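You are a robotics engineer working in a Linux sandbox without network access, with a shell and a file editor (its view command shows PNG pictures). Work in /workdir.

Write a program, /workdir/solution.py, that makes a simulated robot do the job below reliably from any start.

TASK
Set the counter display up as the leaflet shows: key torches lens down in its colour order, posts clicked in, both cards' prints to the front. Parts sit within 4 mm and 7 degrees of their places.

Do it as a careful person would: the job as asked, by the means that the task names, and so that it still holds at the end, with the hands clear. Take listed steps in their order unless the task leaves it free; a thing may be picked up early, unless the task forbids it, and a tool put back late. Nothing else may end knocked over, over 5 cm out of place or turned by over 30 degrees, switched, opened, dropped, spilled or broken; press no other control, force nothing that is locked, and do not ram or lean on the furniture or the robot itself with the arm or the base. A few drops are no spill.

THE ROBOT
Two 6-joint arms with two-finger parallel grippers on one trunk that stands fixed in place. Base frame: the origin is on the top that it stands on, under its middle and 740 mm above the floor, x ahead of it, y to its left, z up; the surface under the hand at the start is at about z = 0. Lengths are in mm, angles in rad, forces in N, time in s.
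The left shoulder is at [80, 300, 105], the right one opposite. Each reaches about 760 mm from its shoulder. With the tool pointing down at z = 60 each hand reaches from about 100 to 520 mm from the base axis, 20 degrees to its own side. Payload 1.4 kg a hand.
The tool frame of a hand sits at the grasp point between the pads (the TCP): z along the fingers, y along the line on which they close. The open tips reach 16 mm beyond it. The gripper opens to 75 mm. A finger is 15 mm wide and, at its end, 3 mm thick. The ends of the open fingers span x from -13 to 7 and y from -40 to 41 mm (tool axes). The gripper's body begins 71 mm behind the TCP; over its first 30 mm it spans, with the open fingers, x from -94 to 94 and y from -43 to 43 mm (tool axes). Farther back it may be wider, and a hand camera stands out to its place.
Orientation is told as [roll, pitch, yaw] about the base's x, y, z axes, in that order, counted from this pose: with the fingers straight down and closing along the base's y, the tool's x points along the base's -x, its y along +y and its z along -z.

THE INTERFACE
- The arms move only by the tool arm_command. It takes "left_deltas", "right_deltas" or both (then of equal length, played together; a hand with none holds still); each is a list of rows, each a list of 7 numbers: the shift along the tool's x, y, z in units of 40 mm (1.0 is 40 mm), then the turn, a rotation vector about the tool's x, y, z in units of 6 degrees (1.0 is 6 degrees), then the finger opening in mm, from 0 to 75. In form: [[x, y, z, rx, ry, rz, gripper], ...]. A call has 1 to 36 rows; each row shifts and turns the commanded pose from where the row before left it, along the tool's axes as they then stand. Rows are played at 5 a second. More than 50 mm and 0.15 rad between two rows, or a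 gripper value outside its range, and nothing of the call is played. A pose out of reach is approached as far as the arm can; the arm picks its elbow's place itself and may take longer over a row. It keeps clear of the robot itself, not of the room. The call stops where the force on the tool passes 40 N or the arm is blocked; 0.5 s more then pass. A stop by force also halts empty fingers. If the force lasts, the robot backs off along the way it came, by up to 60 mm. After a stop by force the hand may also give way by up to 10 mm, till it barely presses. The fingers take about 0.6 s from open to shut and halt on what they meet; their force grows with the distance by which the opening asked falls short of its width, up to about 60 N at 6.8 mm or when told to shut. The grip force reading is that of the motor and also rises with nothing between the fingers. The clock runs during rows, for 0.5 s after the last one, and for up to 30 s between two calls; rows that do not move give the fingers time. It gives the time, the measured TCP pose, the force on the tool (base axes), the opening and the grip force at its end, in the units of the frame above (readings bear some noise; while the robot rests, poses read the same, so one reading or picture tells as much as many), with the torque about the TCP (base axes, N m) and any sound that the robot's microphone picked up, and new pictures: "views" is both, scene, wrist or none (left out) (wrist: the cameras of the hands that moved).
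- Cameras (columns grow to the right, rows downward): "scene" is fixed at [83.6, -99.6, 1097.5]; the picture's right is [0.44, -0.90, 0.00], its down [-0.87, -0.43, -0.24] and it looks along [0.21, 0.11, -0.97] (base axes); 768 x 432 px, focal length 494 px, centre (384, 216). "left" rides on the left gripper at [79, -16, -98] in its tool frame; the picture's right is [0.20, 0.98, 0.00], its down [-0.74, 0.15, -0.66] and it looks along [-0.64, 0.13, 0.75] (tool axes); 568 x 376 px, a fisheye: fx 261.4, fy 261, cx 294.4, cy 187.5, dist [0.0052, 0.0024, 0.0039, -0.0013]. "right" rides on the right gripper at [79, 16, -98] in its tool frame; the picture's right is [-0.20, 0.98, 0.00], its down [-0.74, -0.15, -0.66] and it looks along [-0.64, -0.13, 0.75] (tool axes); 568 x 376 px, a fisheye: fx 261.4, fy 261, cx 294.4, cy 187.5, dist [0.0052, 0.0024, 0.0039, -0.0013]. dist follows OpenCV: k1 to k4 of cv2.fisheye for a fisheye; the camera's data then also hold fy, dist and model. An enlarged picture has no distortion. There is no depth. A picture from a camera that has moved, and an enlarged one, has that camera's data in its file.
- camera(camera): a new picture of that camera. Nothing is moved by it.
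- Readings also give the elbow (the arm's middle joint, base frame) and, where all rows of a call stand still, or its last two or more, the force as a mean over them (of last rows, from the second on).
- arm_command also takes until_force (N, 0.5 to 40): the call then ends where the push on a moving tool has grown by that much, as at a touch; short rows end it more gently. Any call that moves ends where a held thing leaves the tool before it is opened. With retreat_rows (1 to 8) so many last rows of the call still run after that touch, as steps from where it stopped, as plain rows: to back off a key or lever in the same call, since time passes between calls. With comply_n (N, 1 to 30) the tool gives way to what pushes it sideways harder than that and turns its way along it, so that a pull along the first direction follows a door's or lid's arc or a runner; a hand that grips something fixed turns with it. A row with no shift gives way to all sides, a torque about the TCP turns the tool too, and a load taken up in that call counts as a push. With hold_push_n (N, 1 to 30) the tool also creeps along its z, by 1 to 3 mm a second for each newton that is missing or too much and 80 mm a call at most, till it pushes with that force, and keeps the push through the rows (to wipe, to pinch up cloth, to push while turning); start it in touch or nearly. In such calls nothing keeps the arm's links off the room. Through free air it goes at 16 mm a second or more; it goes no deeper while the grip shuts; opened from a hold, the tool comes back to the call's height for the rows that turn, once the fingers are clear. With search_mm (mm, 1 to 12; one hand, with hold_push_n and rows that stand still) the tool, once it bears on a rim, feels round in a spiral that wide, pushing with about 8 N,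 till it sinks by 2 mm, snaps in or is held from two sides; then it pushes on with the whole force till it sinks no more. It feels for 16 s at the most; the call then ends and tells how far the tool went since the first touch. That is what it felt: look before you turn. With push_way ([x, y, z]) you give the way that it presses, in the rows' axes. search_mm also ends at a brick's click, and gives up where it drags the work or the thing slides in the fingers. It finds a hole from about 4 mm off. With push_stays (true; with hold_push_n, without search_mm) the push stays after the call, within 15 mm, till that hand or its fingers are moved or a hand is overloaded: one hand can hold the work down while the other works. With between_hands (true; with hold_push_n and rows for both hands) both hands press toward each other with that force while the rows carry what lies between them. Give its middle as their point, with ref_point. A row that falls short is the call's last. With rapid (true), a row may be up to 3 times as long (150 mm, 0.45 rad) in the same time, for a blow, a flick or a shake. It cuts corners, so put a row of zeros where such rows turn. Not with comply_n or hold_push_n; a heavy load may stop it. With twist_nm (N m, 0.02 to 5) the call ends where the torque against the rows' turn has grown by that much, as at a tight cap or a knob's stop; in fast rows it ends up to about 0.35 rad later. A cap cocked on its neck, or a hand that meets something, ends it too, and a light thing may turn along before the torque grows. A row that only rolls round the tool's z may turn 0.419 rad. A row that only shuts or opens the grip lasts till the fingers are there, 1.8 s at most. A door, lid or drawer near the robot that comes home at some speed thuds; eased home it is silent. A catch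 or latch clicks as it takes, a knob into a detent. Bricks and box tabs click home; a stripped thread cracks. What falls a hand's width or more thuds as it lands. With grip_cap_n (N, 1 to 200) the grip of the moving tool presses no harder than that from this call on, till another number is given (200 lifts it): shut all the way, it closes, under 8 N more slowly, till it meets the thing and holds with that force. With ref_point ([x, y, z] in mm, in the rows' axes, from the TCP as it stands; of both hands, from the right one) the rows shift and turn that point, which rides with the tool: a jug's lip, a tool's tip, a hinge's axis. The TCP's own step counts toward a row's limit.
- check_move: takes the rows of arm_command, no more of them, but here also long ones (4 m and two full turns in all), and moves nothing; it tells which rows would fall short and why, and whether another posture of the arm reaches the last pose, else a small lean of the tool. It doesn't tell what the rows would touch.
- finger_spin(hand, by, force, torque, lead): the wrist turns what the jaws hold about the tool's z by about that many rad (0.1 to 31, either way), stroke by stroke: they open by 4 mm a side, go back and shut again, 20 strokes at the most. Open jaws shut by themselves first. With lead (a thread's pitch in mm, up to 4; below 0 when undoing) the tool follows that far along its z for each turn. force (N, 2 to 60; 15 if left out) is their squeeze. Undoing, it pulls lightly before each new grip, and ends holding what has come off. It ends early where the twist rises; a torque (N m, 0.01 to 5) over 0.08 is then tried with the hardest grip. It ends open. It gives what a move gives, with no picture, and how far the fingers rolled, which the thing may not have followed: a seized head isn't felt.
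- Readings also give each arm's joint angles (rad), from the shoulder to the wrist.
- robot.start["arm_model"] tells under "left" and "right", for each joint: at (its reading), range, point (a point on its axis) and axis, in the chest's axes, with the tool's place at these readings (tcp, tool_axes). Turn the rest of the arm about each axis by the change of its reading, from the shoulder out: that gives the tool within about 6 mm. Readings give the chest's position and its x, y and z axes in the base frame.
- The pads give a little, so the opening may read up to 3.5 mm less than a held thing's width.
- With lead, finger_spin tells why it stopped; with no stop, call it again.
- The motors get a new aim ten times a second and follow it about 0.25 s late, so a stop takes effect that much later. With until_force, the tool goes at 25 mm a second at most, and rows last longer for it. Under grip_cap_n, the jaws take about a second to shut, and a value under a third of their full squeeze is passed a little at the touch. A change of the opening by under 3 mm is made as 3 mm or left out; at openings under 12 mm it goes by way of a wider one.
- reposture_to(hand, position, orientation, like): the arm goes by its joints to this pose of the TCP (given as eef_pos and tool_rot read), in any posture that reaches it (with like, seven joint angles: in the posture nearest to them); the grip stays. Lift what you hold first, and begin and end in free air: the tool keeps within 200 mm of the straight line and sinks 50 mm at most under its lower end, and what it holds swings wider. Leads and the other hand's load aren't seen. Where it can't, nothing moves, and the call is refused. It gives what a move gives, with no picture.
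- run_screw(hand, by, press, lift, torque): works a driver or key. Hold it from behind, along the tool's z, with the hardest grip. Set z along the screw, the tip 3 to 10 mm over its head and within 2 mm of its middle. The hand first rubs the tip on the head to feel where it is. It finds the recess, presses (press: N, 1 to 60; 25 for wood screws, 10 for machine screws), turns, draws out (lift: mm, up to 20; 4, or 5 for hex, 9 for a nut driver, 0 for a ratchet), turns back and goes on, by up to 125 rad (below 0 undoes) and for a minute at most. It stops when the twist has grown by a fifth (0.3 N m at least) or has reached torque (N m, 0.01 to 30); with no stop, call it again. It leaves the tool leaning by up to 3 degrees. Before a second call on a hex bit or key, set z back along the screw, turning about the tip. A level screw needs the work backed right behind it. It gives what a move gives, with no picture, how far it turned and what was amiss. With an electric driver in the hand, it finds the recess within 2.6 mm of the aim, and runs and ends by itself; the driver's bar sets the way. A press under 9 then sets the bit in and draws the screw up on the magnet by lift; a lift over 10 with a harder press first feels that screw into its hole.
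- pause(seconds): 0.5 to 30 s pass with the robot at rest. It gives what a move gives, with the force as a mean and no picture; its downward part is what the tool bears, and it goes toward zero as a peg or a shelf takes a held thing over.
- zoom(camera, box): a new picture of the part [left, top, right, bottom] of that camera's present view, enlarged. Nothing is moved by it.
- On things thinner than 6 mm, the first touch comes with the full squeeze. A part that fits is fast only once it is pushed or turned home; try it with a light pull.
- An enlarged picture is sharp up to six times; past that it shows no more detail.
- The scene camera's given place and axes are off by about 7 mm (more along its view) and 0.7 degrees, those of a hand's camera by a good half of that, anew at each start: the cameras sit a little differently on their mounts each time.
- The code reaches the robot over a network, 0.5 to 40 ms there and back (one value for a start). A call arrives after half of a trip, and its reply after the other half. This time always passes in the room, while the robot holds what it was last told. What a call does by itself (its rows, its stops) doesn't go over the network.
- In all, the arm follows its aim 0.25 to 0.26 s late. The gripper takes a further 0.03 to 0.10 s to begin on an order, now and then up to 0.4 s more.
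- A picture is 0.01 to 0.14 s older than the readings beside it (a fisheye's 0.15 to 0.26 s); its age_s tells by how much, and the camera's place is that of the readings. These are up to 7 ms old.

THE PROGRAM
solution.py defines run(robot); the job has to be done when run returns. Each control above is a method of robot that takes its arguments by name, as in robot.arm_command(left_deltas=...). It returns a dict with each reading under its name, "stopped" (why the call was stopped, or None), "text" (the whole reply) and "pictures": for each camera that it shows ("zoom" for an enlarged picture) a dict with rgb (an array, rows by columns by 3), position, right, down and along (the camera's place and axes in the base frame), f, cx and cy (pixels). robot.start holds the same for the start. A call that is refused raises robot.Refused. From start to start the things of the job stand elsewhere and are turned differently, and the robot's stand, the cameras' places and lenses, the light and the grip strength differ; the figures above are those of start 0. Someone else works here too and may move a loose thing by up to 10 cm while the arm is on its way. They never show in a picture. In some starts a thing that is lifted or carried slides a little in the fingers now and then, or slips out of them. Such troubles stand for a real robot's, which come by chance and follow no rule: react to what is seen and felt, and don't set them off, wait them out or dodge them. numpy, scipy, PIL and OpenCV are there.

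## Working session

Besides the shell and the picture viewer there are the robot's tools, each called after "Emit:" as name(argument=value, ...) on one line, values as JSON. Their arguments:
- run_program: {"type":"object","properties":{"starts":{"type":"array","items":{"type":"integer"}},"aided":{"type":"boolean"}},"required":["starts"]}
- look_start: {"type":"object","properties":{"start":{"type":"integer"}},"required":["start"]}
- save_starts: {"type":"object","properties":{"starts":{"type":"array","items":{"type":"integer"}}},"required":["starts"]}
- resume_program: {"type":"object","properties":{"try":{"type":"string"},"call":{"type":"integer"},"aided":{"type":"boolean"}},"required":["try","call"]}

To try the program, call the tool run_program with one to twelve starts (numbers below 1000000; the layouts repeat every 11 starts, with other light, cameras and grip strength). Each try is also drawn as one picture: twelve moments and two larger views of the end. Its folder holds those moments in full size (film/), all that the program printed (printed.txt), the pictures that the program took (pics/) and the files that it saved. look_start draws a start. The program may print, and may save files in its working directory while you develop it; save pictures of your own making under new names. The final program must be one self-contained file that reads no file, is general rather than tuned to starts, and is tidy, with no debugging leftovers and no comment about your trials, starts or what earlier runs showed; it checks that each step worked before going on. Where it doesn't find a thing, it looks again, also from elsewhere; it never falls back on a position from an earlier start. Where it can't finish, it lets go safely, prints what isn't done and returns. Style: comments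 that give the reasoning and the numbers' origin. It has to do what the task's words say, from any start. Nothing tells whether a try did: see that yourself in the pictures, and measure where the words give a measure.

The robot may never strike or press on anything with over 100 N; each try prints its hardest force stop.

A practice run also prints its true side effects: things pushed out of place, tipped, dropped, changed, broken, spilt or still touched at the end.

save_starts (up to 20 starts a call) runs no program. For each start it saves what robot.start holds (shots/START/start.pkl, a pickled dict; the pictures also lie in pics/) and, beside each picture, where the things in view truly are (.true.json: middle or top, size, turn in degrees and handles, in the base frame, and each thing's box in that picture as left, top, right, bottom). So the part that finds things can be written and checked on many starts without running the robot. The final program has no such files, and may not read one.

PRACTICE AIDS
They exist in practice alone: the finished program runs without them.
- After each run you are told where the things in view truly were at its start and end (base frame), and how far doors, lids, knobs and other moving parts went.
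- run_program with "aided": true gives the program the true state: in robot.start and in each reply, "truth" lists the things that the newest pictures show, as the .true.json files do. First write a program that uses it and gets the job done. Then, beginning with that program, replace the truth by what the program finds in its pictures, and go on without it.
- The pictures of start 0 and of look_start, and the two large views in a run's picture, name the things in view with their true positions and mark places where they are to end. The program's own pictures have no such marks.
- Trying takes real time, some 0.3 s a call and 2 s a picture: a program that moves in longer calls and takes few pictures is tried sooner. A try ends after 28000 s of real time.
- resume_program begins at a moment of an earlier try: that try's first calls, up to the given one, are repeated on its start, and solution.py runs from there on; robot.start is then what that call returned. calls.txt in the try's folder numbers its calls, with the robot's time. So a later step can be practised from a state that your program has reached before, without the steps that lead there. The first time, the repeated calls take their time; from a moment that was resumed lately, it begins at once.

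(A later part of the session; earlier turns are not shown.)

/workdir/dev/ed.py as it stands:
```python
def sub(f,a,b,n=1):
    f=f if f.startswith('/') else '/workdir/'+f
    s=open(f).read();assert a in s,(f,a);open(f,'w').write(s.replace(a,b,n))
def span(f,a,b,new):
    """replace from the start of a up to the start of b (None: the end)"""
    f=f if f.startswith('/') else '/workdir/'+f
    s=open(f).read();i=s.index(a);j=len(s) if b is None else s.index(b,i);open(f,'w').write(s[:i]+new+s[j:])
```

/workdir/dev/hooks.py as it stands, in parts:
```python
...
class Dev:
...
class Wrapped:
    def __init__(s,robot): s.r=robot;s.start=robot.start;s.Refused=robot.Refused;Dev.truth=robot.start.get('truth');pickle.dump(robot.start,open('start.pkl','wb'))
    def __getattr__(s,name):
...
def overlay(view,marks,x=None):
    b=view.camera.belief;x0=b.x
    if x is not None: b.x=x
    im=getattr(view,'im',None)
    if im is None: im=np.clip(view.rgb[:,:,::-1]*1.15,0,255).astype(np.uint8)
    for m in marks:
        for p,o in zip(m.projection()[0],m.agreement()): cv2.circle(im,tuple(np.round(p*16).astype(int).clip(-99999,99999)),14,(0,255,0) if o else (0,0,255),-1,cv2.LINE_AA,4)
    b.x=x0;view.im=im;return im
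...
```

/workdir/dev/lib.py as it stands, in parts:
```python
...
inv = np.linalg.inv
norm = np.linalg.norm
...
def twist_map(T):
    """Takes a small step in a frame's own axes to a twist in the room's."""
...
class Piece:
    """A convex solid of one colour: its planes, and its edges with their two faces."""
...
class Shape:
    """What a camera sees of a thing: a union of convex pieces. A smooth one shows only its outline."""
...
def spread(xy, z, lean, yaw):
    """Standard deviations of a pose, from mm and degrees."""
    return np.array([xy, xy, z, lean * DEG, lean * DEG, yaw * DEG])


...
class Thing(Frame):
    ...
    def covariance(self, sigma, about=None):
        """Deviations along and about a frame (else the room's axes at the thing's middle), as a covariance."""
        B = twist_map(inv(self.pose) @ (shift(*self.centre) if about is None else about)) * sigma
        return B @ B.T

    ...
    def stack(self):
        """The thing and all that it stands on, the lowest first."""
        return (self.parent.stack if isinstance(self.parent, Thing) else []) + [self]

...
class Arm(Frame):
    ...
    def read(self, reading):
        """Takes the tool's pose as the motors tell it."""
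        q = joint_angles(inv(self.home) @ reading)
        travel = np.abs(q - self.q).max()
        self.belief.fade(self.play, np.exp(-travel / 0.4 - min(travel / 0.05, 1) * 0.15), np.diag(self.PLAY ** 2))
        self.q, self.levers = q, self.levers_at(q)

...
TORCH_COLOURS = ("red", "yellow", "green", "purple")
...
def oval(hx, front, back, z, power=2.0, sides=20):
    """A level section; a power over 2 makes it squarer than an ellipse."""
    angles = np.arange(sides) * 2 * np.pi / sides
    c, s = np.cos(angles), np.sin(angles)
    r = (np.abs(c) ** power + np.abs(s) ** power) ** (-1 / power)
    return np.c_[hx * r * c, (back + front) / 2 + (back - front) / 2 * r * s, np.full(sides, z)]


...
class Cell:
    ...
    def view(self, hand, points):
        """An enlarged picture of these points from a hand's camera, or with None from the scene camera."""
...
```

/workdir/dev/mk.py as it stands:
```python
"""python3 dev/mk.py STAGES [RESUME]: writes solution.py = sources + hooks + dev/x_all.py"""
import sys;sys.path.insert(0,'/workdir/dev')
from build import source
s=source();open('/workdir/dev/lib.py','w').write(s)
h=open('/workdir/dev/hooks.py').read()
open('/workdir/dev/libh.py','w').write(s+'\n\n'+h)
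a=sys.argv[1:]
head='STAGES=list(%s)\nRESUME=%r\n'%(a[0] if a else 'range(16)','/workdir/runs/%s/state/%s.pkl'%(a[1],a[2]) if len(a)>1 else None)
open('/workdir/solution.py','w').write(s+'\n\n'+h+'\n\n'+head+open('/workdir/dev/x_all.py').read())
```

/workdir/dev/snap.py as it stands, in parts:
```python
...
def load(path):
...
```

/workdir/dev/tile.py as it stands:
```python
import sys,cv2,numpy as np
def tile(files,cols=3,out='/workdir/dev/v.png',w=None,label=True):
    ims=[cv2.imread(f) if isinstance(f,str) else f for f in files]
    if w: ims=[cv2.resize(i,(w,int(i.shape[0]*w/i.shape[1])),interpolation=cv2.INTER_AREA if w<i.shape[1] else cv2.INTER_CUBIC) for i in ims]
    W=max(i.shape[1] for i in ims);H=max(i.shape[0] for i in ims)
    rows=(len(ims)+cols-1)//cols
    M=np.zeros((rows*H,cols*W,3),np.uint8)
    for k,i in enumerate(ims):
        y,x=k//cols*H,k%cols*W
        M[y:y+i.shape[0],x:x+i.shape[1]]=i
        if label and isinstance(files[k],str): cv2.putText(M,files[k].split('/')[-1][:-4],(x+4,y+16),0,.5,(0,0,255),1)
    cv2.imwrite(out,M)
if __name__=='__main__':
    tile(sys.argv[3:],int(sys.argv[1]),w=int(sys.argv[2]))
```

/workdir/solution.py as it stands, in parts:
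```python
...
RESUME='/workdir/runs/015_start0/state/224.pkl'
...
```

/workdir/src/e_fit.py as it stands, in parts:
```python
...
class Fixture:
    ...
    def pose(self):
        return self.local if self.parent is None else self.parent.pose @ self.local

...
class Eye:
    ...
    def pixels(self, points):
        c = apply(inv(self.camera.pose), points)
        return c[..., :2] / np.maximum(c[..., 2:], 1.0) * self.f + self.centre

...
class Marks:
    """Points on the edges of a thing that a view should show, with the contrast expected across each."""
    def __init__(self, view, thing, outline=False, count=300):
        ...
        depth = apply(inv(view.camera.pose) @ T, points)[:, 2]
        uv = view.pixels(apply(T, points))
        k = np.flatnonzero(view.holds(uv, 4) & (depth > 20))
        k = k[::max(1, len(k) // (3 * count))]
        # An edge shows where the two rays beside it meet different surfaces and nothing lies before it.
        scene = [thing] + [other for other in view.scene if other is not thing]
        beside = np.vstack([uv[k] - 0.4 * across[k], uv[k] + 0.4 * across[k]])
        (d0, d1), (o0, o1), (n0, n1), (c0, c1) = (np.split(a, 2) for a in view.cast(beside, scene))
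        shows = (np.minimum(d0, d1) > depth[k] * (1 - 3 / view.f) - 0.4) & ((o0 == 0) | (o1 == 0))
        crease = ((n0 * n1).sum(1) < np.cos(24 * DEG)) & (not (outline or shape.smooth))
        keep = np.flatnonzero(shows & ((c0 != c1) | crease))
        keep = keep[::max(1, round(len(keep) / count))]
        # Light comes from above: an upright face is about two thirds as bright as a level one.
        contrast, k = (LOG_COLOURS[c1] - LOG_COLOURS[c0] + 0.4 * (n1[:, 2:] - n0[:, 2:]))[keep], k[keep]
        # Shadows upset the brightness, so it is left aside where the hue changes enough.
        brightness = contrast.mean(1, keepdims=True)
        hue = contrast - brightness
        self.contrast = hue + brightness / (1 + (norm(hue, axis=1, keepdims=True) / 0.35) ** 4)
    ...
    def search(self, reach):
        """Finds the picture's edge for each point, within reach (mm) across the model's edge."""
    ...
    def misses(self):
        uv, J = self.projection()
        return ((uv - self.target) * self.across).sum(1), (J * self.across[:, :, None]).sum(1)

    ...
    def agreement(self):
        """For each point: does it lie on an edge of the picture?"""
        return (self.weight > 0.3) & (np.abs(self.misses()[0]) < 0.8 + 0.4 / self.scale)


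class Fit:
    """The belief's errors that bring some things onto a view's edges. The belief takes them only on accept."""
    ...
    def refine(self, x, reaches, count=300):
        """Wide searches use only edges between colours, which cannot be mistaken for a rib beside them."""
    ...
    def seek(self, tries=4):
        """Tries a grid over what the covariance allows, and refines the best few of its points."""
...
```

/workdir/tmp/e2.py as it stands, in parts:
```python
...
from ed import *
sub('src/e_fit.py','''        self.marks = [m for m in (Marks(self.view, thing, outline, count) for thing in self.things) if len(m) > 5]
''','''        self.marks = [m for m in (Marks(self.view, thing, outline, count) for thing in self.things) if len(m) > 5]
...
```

```bash
cd /workdir/runs/016_start0 && cut -c1-170 log.txt | head -100
```

```text
[87 c224 241s] PLAN red torch left take cost 6.0 at (341 187 13 | 101 -75 66) (8 2 5 | 0 78 -165)
[87 c224 241s] > take left red torch
[87 c224 241s] > grip left red torch
[88 c226 247s]   fit left red torch match 0.59 surprise 0 n 233 moved 1.2/1.3
[88 c227 247s]     glide left (346 186 45 | -180 9 167) miss [ 1.7 -0.2  0.5] 0.4 F [3.3, -1.7, 1.9] open 41.1
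[88 c228 248s]     glide left (346 186 45 | -180 9 167) miss [-0.9  0.5 -0.2] 0.2 F [1.1, -1.4, 0.2] open 41.1
[89 c229 249s]   fit left red torch match 0.54 surprise 0 n 300 moved 1.0/0.1
[90 c230 250s]   fit left red torch match 0.55 surprise 0 n 251 moved 1.1/0.0
[90 c231 251s]     glide left (346 186 20 | -180 9 167) miss [0.1 0.1 0.5] 0.2 F [0.0, -0.8, 0.9] open 41.1
[90 c233 254s]   >> arm_command stopped in row 4 (left hand): the held thing left the tool; the commanded pose is now the measured one ['stopped in row 4 (left hand): the
[90 c233 254s] < take TROUBLE the red torch has left the left hand
[94 c238 260s]   fit right yellow torch match 0.67 surprise 0 n 246 moved 1.7/0.4
[95 c239 262s]   fit right green torch match 0.83 surprise 1 n 288 moved 4.2/1.6
[97 c241 264s]   rec right red torch [353. 189.  11.] True match 0.74 colour 0.64 (324 194 13 | 101 -75 64)
[97 c241 266s] PLAN red torch left take cost 6.8 at (324 194 13 | 101 -75 64) (7 2 3 | 0 66 -165)
[97 c241 266s] > take left red torch
[97 c241 266s] > grip left red torch
[98 c243 270s]   fit left red torch match 0.55 surprise 1 n 237 moved 2.6/0.8
[98 c244 270s]     glide left (327 194 45 | 180 21 165) miss [-0.  -0.1  0.6] 0.3 F [0.5, -0.5, 1.1] open 40.3
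[99 c245 271s]   fit left red torch match 0.61 surprise 0 n 299 moved 0.6/0.1
[99 c246 273s]     glide left (327 194 20 | 180 21 165) miss [-0.  -0.1  1.3] 0.2 F [1.0, -1.0, -0.6] open 40.3
[99 c248 276s]     glide left (326 193 49 | -180 21 165) miss [-1.7  1.3 -2.6] 0.5 F [-0.1, 0.0, -0.8] open 25.3
[100 c249 277s]   fit left red torch match 0.58 surprise 4 n 262 moved 6.3/2.5
[100 c249 277s] STATE 249
[100 c249 277s] PLAN red torch left hand over cost 4.6 at (320 196 43 | 110 -74 57) 
[100 c249 277s] > hand_over left
[101 c251 284s]   fit left red torch match 0.59 surprise 1 n 255 moved 2.2/1.0
[101 c251 284s] > grip right red torch
[102 c253 289s]   fit right red torch match 0.58 surprise 2 n 260 moved 3.7/3.4
[102 c254 290s]     glide right (223 74 126 | -114 5 -10) miss [-3.1  0.  -3.7] 0.7 F [-1.2, -2.9, -0.8] open 38.5
[102 c255 291s]     glide right (223 74 126 | -114 5 -10) miss [-0.5 -0.2 -1.8] 0.3 F [0.3, 1.9, -0.7] open 38.5
[103 c256 292s]   fit right red torch match 0.50 surprise 2 n 329 moved 3.4/1.0
[104 c257 294s]   fit right red torch match 0.51 surprise 2 n 271 moved 3.1/0.8
[104 c257 294s]   fit right red torch match 0.51 surprise 1 n 292 moved 2.3/5.3
[104 c257 294s] < grip TROUBLE the red torch is not where it was
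[104 c257 294s] < hand_over TROUBLE the red torch is not where it was
[104 c257 295s] PLAN red torch left hand over cost 6.4 at (239 139 98 | -3 -66 69) 
[104 c257 295s] > hand_over left
[104 c257 295s] > park right
[105 c260 305s]   fit left red torch match 0.61 surprise 2 n 249 moved 3.9/3.7
[105 c261 306s]     glide left (327 43 106 | -163 66 91) miss [ 1.4 -0.5  1.5] 0.3 F [-0.5, 0.3, 0.0] open 25.1
[105 c261 306s] > grip right red torch
[106 c263 312s]   fit right red torch match 0.61 surprise 3 n 277 moved 5.6/2.4
[106 c264 313s]     glide right (321 -15 151 | -134 18 -24) miss [-0.6  0.2 -3.7] 0.9 F [-1.7, -2.0, -0.6] open 38.5
[106 c265 314s]     glide right (321 -15 151 | -134 18 -24) miss [ 0.5  0.5 -1.3] 0.3 F [1.5, 0.6, -0.1] open 38.5
[107 c266 315s]   fit right red torch match 0.68 surprise 1 n 272 moved 1.9/2.1
[107 c267 317s]     glide right (324 4 135 | -134 19 -24) miss [0.7 0.4 2.3] 0.3 F [0.1, -0.4, 0.3] open 38.5
[107 c268 317s]     glide right (324 4 135 | -134 19 -24) miss [ 1.2 -0.7  1.3] 0.3 F [0.7, 1.0, 1.0] open 38.5
[107 c269 318s]     glide right (324 4 135 | -134 19 -24) miss [ 0.2 -0.   1.4] 0.3 F [0.7, 0.0, 0.3] open 38.5
[107 c270 321s] > let_go left
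[107 c271 321s]     glide left (328 41 109 | -163 67 91) miss [0. 0. 0.] 0.0 F [0.1, 0.7, -0.2] open 25.1
[107 c273 325s]     glide left (341 85 128 | -163 67 90) miss [-1.  -0.3  0.3] 0.5 F [-0.8, -0.3, 0.3] open 34.1
[108 c274 326s]   fit right red torch match 0.52 surprise 1 n 325 moved 2.1/1.4
[108 c274 326s]   fit right red torch match 0.52 surprise 0 n 324 moved 2.1/1.9
[108 c274 326s] STATE 274
[108 c274 326s] PLAN red torch right set in cost 0.6 at (327 40 102 | 26 -42 48) 
[108 c274 326s] > set_in right
[109 c276 331s]   fit right base++ match 0.69 surprise 0 n 810 moved 0.4/0.2
[110 c277 333s]   fit right red torch match 0.49 surprise 1 n 317 moved 1.9/1.2
[110 c277 333s]   fit right red torch match 0.59 surprise 1 n 340 moved 0.7/2.0
[110 c278 335s]     glide right (312 -72 116 | -178 -0 -73) miss [ 1.6  0.5 -0.4] 0.4 F [3.9, 3.9, 1.5] open 22.4
[110 c278 335s] > second_eye right
[110 c278 335s] > lower right
[110 c279 336s]     glide right (312 -72 112 | -178 -0 -73) miss [-0.4  0.3 -1.2] 0.5 F [1.4, 0.7, 0.3] open 22.4
[111 c280 337s]   fit right base+ match 0.65 surprise 1 n 724 moved 0.8/0.4
[111 c280 337s]   fit right red torch match 0.42 surprise 0 n 346 moved 0.4/0.6
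[111 c280 338s]   fit right red torch match 0.46 surprise 0 n 339 moved 1.0/0.9
[111 c280 338s] < lower TROUBLE the red torch can't be made out in the hand
[111 c280 338s] < set_in TROUBLE the red torch can't be made out in the hand
[111 c280 338s] PLAN red torch right set in cost 1.5 at (312 -72 63 | -0 -0 17) 
[111 c280 338s] > set_in right
[112 c282 342s]   fit right base++ match 0.68 surprise 1 n 807 moved 2.1/0.2
[113 c283 344s]   fit right red torch match 0.55 surprise 0 n 311 moved 0.4/0.6
[113 c283 344s]   fit right red torch match 0.57 surprise 0 n 330 moved 1.9/1.4
[113 c284 346s]     glide right (312 -73 116 | -178 -0 -73) miss [ 1.5  0.4 -4.2] 0.5 F [0.6, 0.8, 1.4] open 22.4
[113 c285 346s]     glide right (312 -73 116 | -178 -0 -73) miss [ 0.7 -0.6 -0.4] 0.3 F [0.6, 1.5, -0.2] open 22.4
[113 c285 346s] > second_eye right
[113 c285 346s] > lower right
[113 c286 347s]     glide right (312 -73 112 | -178 -0 -73) miss [-0.2  0.1  0.3] 0.1 F [0.8, 0.0, 1.2] open 22.4
[114 c287 349s]   fit right base+ match 0.62 surprise 1 n 619 moved 1.3/0.1
[114 c287 349s]   fit right red torch match 0.46 surprise 0 n 339 moved 0.3/0.3
[114 c287 349s]   fit right red torch match 0.47 surprise 0 n 355 moved 1.9/1.1
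[114 c287 349s] < lower TROUBLE the red torch can't be made out in the hand
[114 c287 349s] < set_in TROUBLE the red torch can't be made out in the hand
[114 c287 350s] PLAN red torch right set in cost 1.6 at (313 -72 65 | 0 -1 17) 
[114 c287 350s] > set_in right
[115 c289 354s]   fit right base++ match 0.69 surprise 1 n 816 moved 1.3/0.1
[116 c290 356s]   fit right red torch match 0.55 surprise 0 n 312 moved 0.3/0.4
[116 c291 357s]     glide right (312 -73 116 | -178 -0 -74) miss [ 0.8 -0.4 -2.4] 0.4 F [2.8, 2.8, 0.5] open 22.4
[116 c291 357s] > second_eye right
[116 c291 357s] > lower right
[117 c292 359s]   fit right base+ match 0.65 surprise 1 n 607 moved 1.4/0.2
[117 c292 359s]   fit right red torch match 0.45 surprise 0 n 333 moved 0.2/0.2
[117 c292 359s]   fit right red torch match 0.48 surprise 0 n 355 moved 1.6/1.0
[117 c292 359s] < lower TROUBLE the red torch can't be made out in the hand
[117 c292 359s] < set_in TROUBLE the red torch can't be made out in the hand
[117 c292 359s] PLAN red torch right set in cost 2.9 at (313 -72 66 | -0 -0 17) 
[117 c292 359s] > set_in right
[118 c294 364s]   fit right base++ match 0.66 surprise 1 n 810 moved 1.1/0.1
[119 c295 365s]   fit right red torch match 0.54 surprise 0 n 309 moved 0.2/0.2
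```

```bash
cd /workdir/runs/016_start0 && grep "c233" log.txt | cut -c1-600; sed -n 228,236p calls.txt; python3 ../../dev/tile.py 3 640 look/088.jpg look/089.jpg look/100.jpg look/103.jpg look/108.jpg look/111.jpg
```

```text
[90 c233 254s]   >> arm_command stopped in row 4 (left hand): the held thing left the tool; the commanded pose is now the measured one ['stopped in row 4 (left hand): the held thing left the tool; the commanded pose is now the measured one']
[90 c233 254s] < take TROUBLE the red torch has left the left hand
228 272.6 s arm_command
229 272.7 s zoom
230 273.0 s zoom
231 274.2 s arm_command
232 276.3 s arm_command
233 277.8 s arm_command
234 277.8 s zoom
235 278.2 s zoom
236 278.5 s zoom
```

View /workdir/dev/v.png

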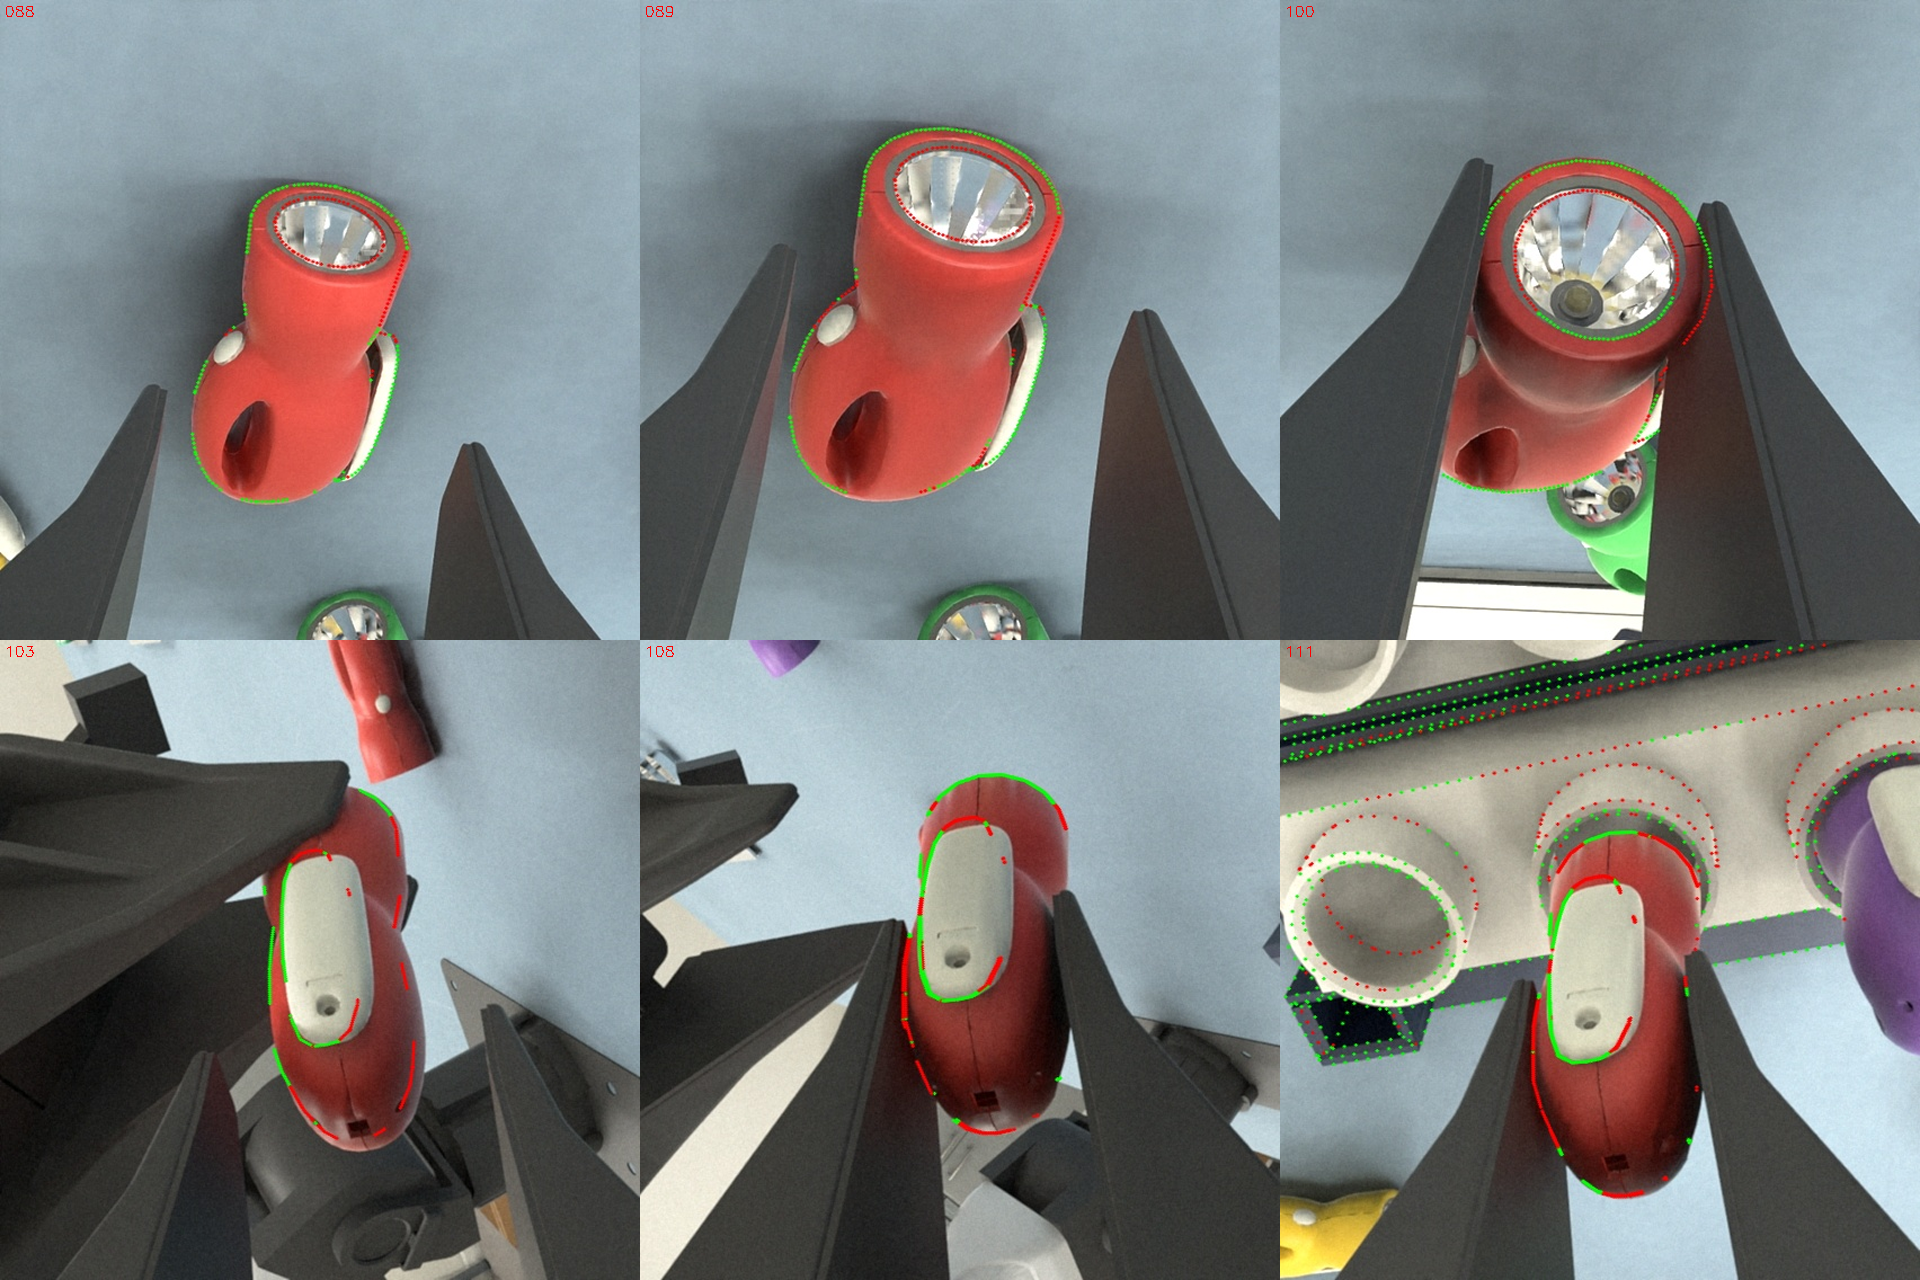

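```bash
cd /workdir/tmp && cat > d2.py <<'E'
import sys;sys.path.insert(0,'/workdir/dev')
from snap import *
c,v=load('/workdir/runs/016_start0/snap/111.pkl')
for t in Dev.truth: print(t)
E
python3 d2.py | cut -c1-330 | head -8; cd ..; grep -h "fit .* torch" runs/015_start0/log.txt runs/016_start0/log.txt | awk '{print $1,$5,$6,$9}' | tr '\n' ';'
```

```text
[24 left red 0.88;[25 left purple 0.74;[26 left purple 0.63;[27 right yellow 0.92;[28 right green 0.77;[29 right yellow 0.48;[30 left red 0.72;[32 left purple 0.75;[33 right yellow 0.82;[34 right green 0.79;[35 right yellow 0.52;[64 left green 0.82;[65 left green 0.86;[66 left green 0.85;[67 left green 0.75;[68 right green 0.80;[69 right green 0.77;[70 right green 0.81;[72 right green 0.80;[73 right green 0.64;[74 right green 0.63;[75 right green 0.70;[76 left purple 0.67;[77 left purple 0.66;[78 left purple 0.79;[79 left purple 0.66;[80 right purple 0.82;[81 right purple 0.81;[82 right purple 0.65;[84 right purple 0.74;[85 right purple 0.62;[86 right purple 0.64;[87 right purple 0.64;[88 left red 0.59;[89 left red 0.54;[90 left red 0.55;[94 right yellow 0.67;[95 right green 0.83;[98 left red 0.55;[99 left red 0.61;[100 left red 0.58;[101 left red 0.59;[102 right red 0.58;[103 right red 0.50;[104 right red 0.51;[104 right red 0.51;[105 left red 0.61;[106 right red 0.61;[107 right red 0.68;[108 right red 0.52;[108 right red 0.52;[110 right red 0.49;[110 right red 0.59;[111 right red 0.42;[111 right red 0.46;[113 right red 0.55;[113 right red 0.57;[114 right red 0.46;[114 right red 0.47;[116 right red 0.55;[117 right red 0.45;[117 right red 0.48;[119 right red 0.54;[119 right red 0.54;[120 right red 0.45;[120 right red 0.47;[122 right red 0.53;[122 right red 0.55;[123 right red 0.46;[123 right red 0.47;[125 right red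 0.52;[125 right red 0.55;[126 right red 0.49;[126 right red 0.50;[128 right red 0.51;[128 right red 0.54;[129 right red 0.46;[129 right red 0.47;[131 right red 0.55;[132 right red 0.38;[132 right red 0.49;[134 right red 0.50;[134 right red 0.60;[135 right red 0.48;[135 right red 0.45;Traceback (most recent call last):
  File "/workdir/tmp/d2.py", line 3, in <module>
    c,v=load('/workdir/runs/016_start0/snap/111.pkl')
        ~~~~^^^^^^^^^^^^^^^^^^^^^^^^^^^^^^^^^^^^^^^^^
  File "/workdir/dev/snap.py", line 15, in load
    r=Fake(f,L);c=Cell(r);K=kinds();Dev.cell=c;Dev.truth=d['truth']
  File "/workdir/dev/fake.py", line 8, in __init__
    s.cam={h:np.linalg.inv(s.T[h])@L.camera_in(s.start['pictures'][h]) for h in s.T};s.rows=0
                                               ~~~~~~~~~~~~~~~~~~~^^^
KeyError: 'left'
```

```bash
cd /workdir && rm runs/016_start0/start.pkl && python3 - <<'E'
import sys;sys.path.insert(0,'/workdir/dev')
from ed import *
sub('dev/hooks.py',";pickle.dump(robot.start,open('start.pkl','wb'))",";RESUME or pickle.dump(robot.start,open('start.pkl','wb'))")
sub('src/e_fit.py','''        shows = (np.minimum(d0, d1) > depth[k] * (1 - 3 / view.f) - 0.4) & ((o0 == 0) | (o1 == 0))
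''','''        limit = depth[k] * (1 - 3 / view.f) - 0.4
        shows = ((d0 > limit) & ((d1 > limit) & (o0 == 0) | (o1 == 0))) | ((d1 > limit) & (o0 == 0))
''')
E
python3 dev/mk.py; cd tmp; python3 d2.py | cut -c1-330 | grep -m3 torch
cat > tf.py <<'E'
import sys;sys.path.insert(0,'/workdir/dev')
from snap import *
import scipy.sparse as sp
names=[];th0=[];sig=[]
def par(n,v,s): names.append(n);th0.append(v);sig.append(s)
HEAD=((12.7,0),(12.45,7),(12.05,14),(11.3,18),(10.4,22))
for r,z in HEAD: par('hr%d'%z,r,.02 if z==0 else .7)
BODY=((9.9,-10,10.4,22),(10,-13.5,14.6,26),(10.5,-14.5,17,31),(11,-15,18.2,38),(11,-15,18.1,45),(10.3,-14.6,16.9,51),(8.3,-12.2,14.6,56),(6.2,-7.9,11.3,59.5),(2.8,-1.8,6.7,62.4))
for hx,f,b,z in BODY: par('hx%d'%z,hx,1);par('f%d'%z,f,1);par('b%d'%z,b,1)
for n,v,s in (('pow',2.3,.4),('bx',0,.5),('cw',5.6,1),('c0',22,1),('c1',59,1),('cx',0,1),('cs',0,.05),('cn',.82,.1),('cy',-17.7,1),('cq',2.6,1),('cl',-.024,.05),('cb',-12.4,1.5),('cz',.95,.04),('ct',0,.1),('lr',8.9,.7),('gr',10.3,.7),('cq2',0,1)): par(n,v,s)
th0=np.array(th0,float);sig=np.array(sig)
def corners(th):
    p=dict(zip(names,th))
    head=np.vstack([oval(p['hr%d'%z],-p['hr%d'%z],p['hr%d'%z],z,sides=24) for r,z in HEAD])
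    body=np.vstack([oval(p['hx%d'%z],p['f%d'%z],p['b%d'%z],z,p['pow'],24)+[p['bx']*(z-22)/20,0,0] for *_,z in BODY])
    rim=oval(1,p['c0'],p['c1'],0,3,24)[:,:2];m=40.5
    def X_(x,z): return x*p['cw']*(1+p['ct']*(z-m)/18)+p['cx']+p['cs']*(z-m)
    crank=[(X_(x,z),p['cb'],z) for x,z in rim]+[(X_(p['cn']*x,z),p['cy']+p['cq']*max(0,(z-m)/18.5)**2+p['cq2']*min(0,(z-m)/18.5)**2+p['cl']*(z-m),m+p['cz']*(z-m)) for x,z in rim]
    return [head,body,np.array(crank),np.vstack([oval(p['gr'],-p['gr'],p['gr'],z,sides=24) for z in (-.04,1)]),np.vstack([oval(p['lr'],-p['lr'],p['lr'],z,sides=24) for z in (-.08,1)])]
def shape(th,col): return Shape([Piece(c,k) for c,k in zip(corners(th),(col,col,'white','grey','white'))],True)
V=[]
for run,ns in (('015_start0',(25,26,28,64,65,66,67,68,69,70,72,74,75,76,77,78,79,80,81,82,84,85,87)),('016_start0',(88,89,99,100,101,102,103,105,106,107,108,110,111))):
    log=open('/workdir/runs/%s/log.txt'%run).read()
    for n in ns:
        c,v=load('/workdir/runs/%s/snap/%03d.pkl'%(run,n));nm=re.search(r'\[%d c\d+ \d+s\]   fit \w+ (\w+ torch)'%n,log)[1]
        t=min([t for t in c.things if t.name==nm],key=lambda t:norm(v.pixels(t.centre)-v.size/2));v.n=n
        V.append((c,v,t))
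th=th0.copy()
for it in range(7):
    S={col:shape(th,col) for col in TORCH_COLOURS};H=np.diag(1/sig**2);g=(th-th0)/sig**2
    C0=np.vstack(corners(th));dC=np.stack([(np.vstack(corners(th+1e-3*e))-C0)/1e-3 for e in np.eye(len(th))],-1)
    ms=[]
    for c,v,t in V:
        t.shape=S[t.name.split()[0]]
        P=np.zeros_like(c.belief.P);P[t.part,t.part]=t.covariance(spread(3,3,4,4)) if it==0 else t.covariance(spread(1,1,2,2))
        f=Fit(v,[t],P)
        if it==0: f.seek()
        else: f.refine(f.start,(1.5,1.0))
        c.belief.x=f.x;m=Marks(v,t);m.search(1.5 if it<4 else 1.);miss,J=m.misses();ms.append(m.agreement().mean())
        # derivative by the shape: from the nearest model edge
        E=t.shape.edges;a,b=C0[E[:,0]],C0[E[:,1]];u=(((m.points[:,None]-a)*(b-a)).sum(2)/((b-a)**2).sum(1)).clip(0,1)
        k=norm(a+u[...,None]*(b-a)-m.points[:,None],axis=2).argmin(1);u=u[np.arange(len(k)),k][:,None,None]
        Js=np.einsum('pi,pik->pk',J[:,:3]@t.pose[:3,:3],dC[E[k,0]]*(1-u)+dC[E[k,1]]*u)
        w=m.weight/(1+(miss*m.scale/(.7 if it<4 else .4))**2)**2*min(1,40/len(m))/(.25+(.25/m.scale)**2)
        Jp=J@twist_map(t.pose);Hp=Jp.T@(Jp*w[:,None])+np.diag(1/spread(3,3,3,3)**2);B=Js.T@(Jp*w[:,None])
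        H+=Js.T@(Js*w[:,None])-B@inv(Hp)@B.T;g+=Js.T@(w*miss)-B@inv(Hp)@(Jp.T@(w*miss))
        if it==6: v.im=None;cv2.imwrite('look/t%03d.jpg'%v.n,overlay(v,[m]))
    th=th-inv(H)@g;print(it,np.mean(ms).round(3),np.min(ms).round(2),flush=True)
print(' '.join('%s=%.2f(%.2f)'%x for x in zip(names,th,np.sqrt(np.diag(inv(H))))));print(np.round(ms,2))
E
OMP_NUM_THREADS=1 python3 tf.py;  python3 ../dev/tile.py 4 480 look/t088.jpg look/t100.jpg look/t103.jpg look/t108.jpg look/t111.jpg look/t075.jpg look/t026.jpg look/t107.jpg
```

```text
{'name': 'key torch', 'centre': [316.0, -68.0, 93.0], 'size': [26.0, 37.0, 63.0], 'yaw': 17.0, 'tilt': 2, 'foot_top_z': [61.0, 125.0]}
{'name': 'key torch', 'centre': [186.0, 28.0, 11.0], 'size': [26.0, 37.0, 63.0], 'yaw': 61.0, 'tilt': 93, 'foot_top_z': [-8.0, 31.0]}
{'name': 'key torch', 'centre': [480.0, 201.0, 11.0], 'size': [26.0, 37.0, 63.0], 'yaw': 98.0, 'tilt': 93, 'foot_top_z': [-8.0, 31.0]}Traceback (most recent call last):
  File "/workdir/tmp/tf.py", line 39, in <module>
    c.belief.x=f.x;m=Marks(v,t);m.search(1.5 if it<4 else 1.);miss,J=m.misses();ms.append(m.agreement().mean())
                                ~~~~~~~~^^^^^^^^^^^^^^^^^^^^^
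  File "/workdir/dev/libh.py", line 859, in search
    steps = np.arange(-np.ceil(reach.max()) - 2, np.ceil(reach.max()) + 2.1, 0.5)
                               ~~~~~~~~~^^
    return umr_maximum(a, axis, None, out, keepdims, initial, where)
ValueError: zero-size array to reduction operation maximum which has no identity
[ WARN:0@0.007] global loadsave.cpp:275 findDecoder imread_('look/t088.jpg'): can't open/read file: check file path/integrity
[ WARN:0@0.007] global loadsave.cpp:275 findDecoder imread_('look/t100.jpg'): can't open/read file: check file path/integrity
[ WARN:0@0.007] global loadsave.cpp:275 findDecoder imread_('look/t103.jpg'): can't open/read file: check file path/integrity
[ WARN:0@0.007] global loadsave.cpp:275 findDecoder imread_('look/t108.jpg'): can't open/read file: check file path/integrity
[ WARN:0@0.007] global loadsave.cpp:275 findDecoder imread_('look/t111.jpg'): can't open/read file: check file path/integrity
[ WARN:0@0.007] global loadsave.cpp:275 findDecoder imread_('look/t075.jpg'): can't open/read file: check file path/integrity
[ WARN:0@0.007] global loadsave.cpp:275 findDecoder imread_('look/t026.jpg'): can't open/read file: check file path/integrity
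[ WARN:0@0.007] global loadsave.cpp:275 findDecoder imread_('look/t107.jpg'): can't open/read file: check file path/integrity
Traceback (most recent call last):
  File "/workdir/tmp/../dev/tile.py", line 14, in <module>
    tile(sys.argv[3:],int(sys.argv[1]),w=int(sys.argv[2]))
    ~~~~^^^^^^^^^^^^^^^^^^^^^^^^^^^^^^^^^^^^^^^^^^^^^^^^^^
  File "/workdir/tmp/../dev/tile.py", line 4, in tile
    if w: ims=[cv2.resize(i,(w,int(i.shape[0]*w/i.shape[1])),interpolation=cv2.INTER_AREA if w<i.shape[1] else cv2.INTER_CUBIC) for i in ims]
                                   ^^^^^^^
AttributeError: 'NoneType' object has no attribute 'shape'
```

View /workdir/dev/v.png

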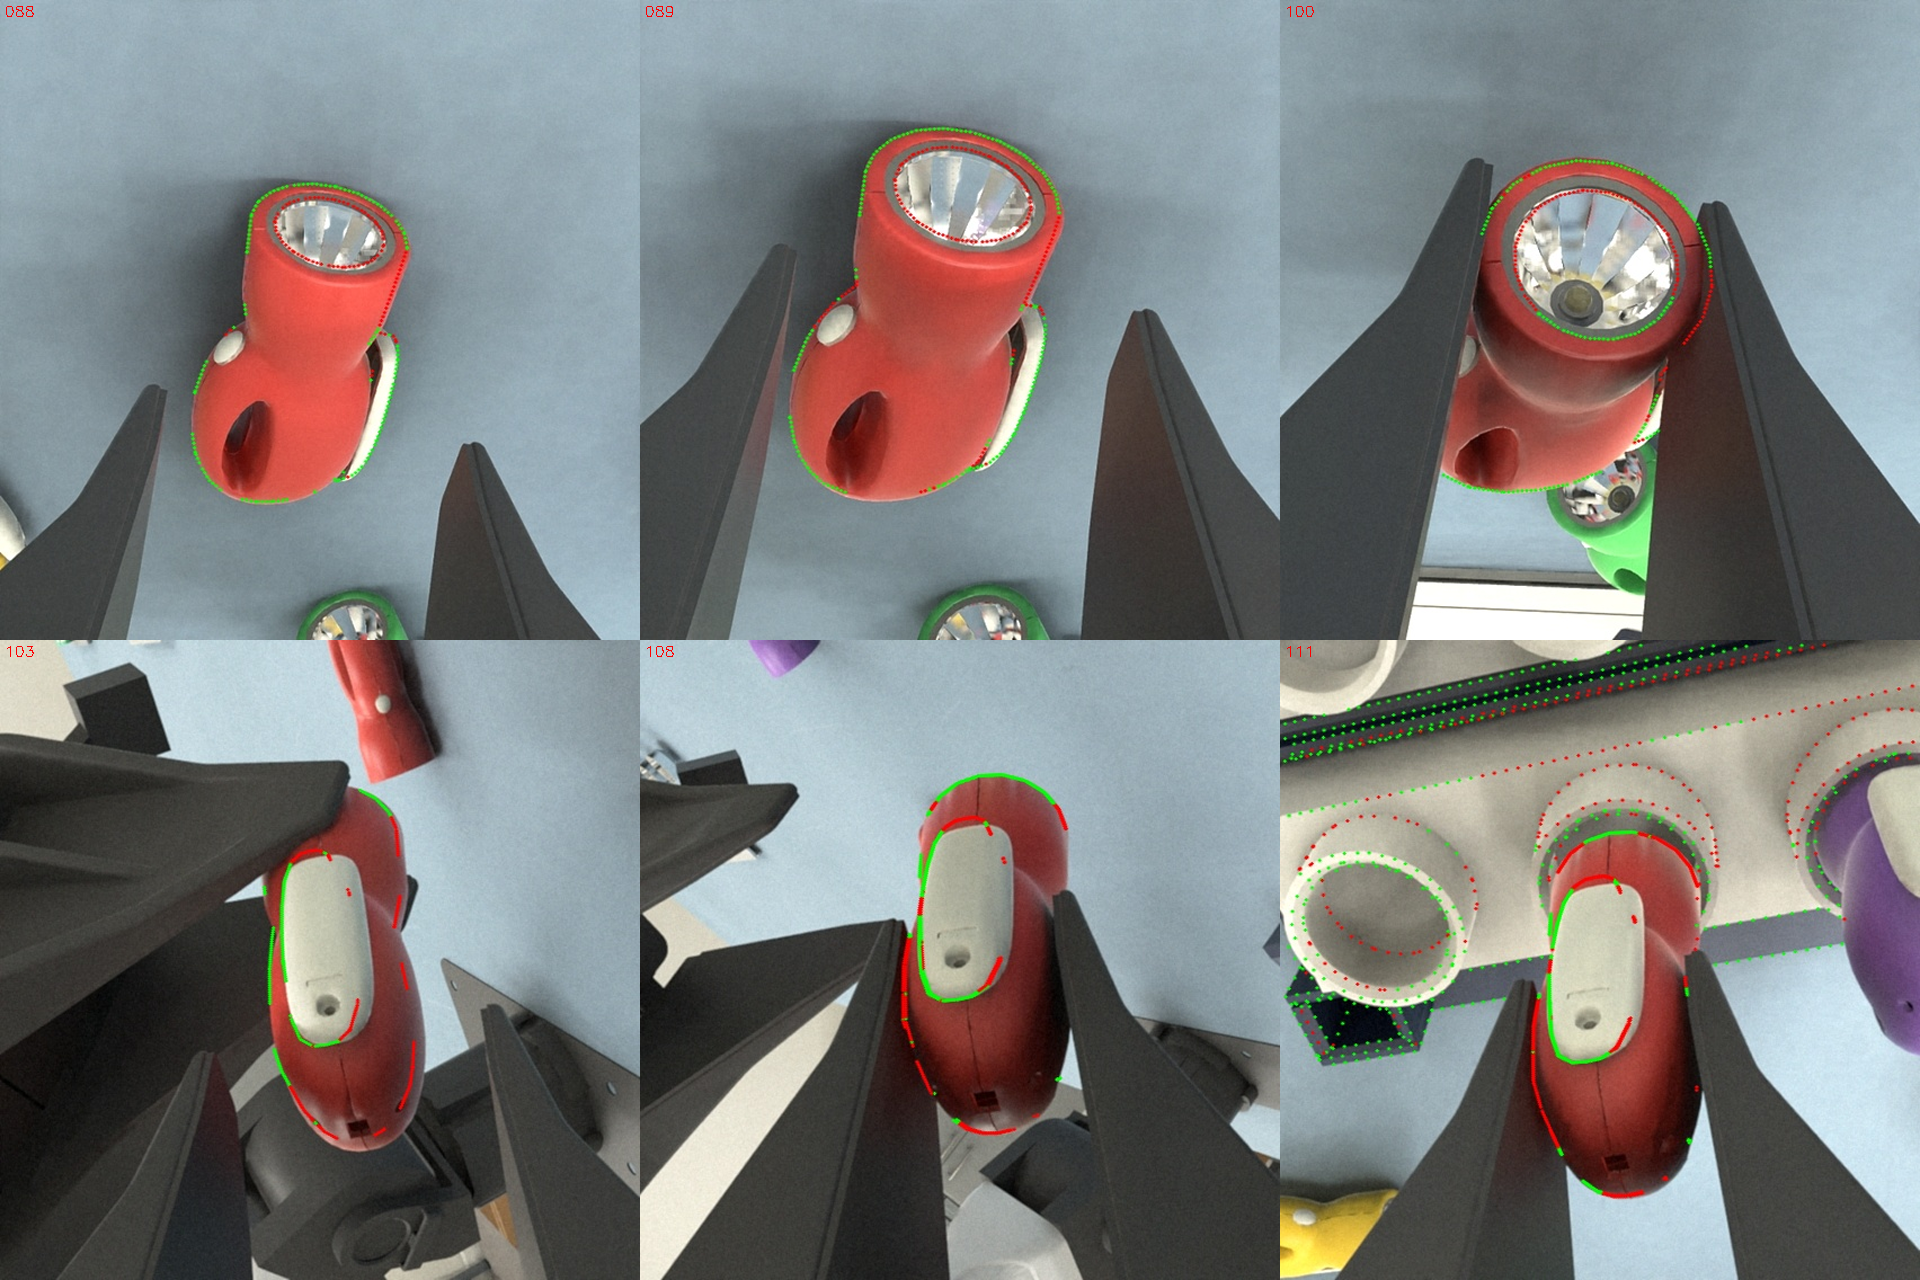

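```bash
cd /workdir/tmp && sed -i 's/key=lambda t:norm(v.pixels(t.centre)-v.size\/2))/key=lambda t:norm(v.pixels(t.centre)-v.size\/2)+norm(t.centre-v.camera.pose[:3,3]))/; s/((12.7,0),(12.45,7),(12.05,14)/((12.85,0),(12.6,7),(12.2,14)/' tf.py && OMP_NUM_THREADS=1 python3 tf.py
```

```text
0 0.767 0.46
1 0.803 0.44
2 0.827 0.57
3 0.832 0.58
4 0.836 0.58
5 0.833 0.6
6 0.833 0.59
hr0=12.86(0.02) hr7=12.61(0.07) hr14=12.29(0.07) hr18=11.30(0.70) hr22=10.33(0.12) hx22=9.60(0.18) f22=-10.04(0.93) b22=10.55(0.73) hx26=9.63(0.45) f26=-13.80(0.65) b26=14.62(0.46) hx31=10.49(0.24) f31=-15.25(0.53) b31=16.96(0.25) hx38=11.60(0.09) f38=-15.54(0.39) b38=17.88(0.22) hx45=11.39(0.10) f45=-15.78(0.30) b45=17.64(0.20) hx51=10.42(0.09) f51=-15.10(0.32) b51=16.45(0.21) hx56=8.83(0.10) f56=-11.97(0.46) b56=14.11(0.23) hx59=6.70(0.16) f59=-8.08(0.61) b59=10.69(0.28) hx62=3.33(0.38) f62=-1.82(0.90) b62=5.75(0.47) pow=2.19(0.05) bx=-0.22(0.10) cw=6.58(0.04) c0=21.28(0.40) c1=58.81(0.26) cx=-0.51(0.15) cs=-0.02(0.00) cn=0.86(0.01) cy=-17.18(0.18) cq=1.57(0.57) cl=-0.02(0.02) cb=-13.44(0.17) cz=0.90(0.02) ct=-0.00(0.01) lr=8.95(0.04) gr=10.39(0.04) cq2=-0.13(0.39)
[0.79 0.8  0.91 0.93 0.93 0.9  0.85 0.93 0.89 0.85 0.86 0.71 0.83 0.79 0.74 0.88 0.84 0.88 0.92 0.8  0.86 0.77 0.86 0.96 0.96 0.94 0.94 0.93 0.67 0.59 0.94 0.77 0.78 0.7  0.7  0.61]
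```

```bash
cd /workdir/tmp && python3 ../dev/tile.py 4 440 look/t100.jpg look/t101.jpg look/t103.jpg look/t108.jpg look/t111.jpg look/t075.jpg look/t105.jpg look/t107.jpg
```

```text
(no output)
```

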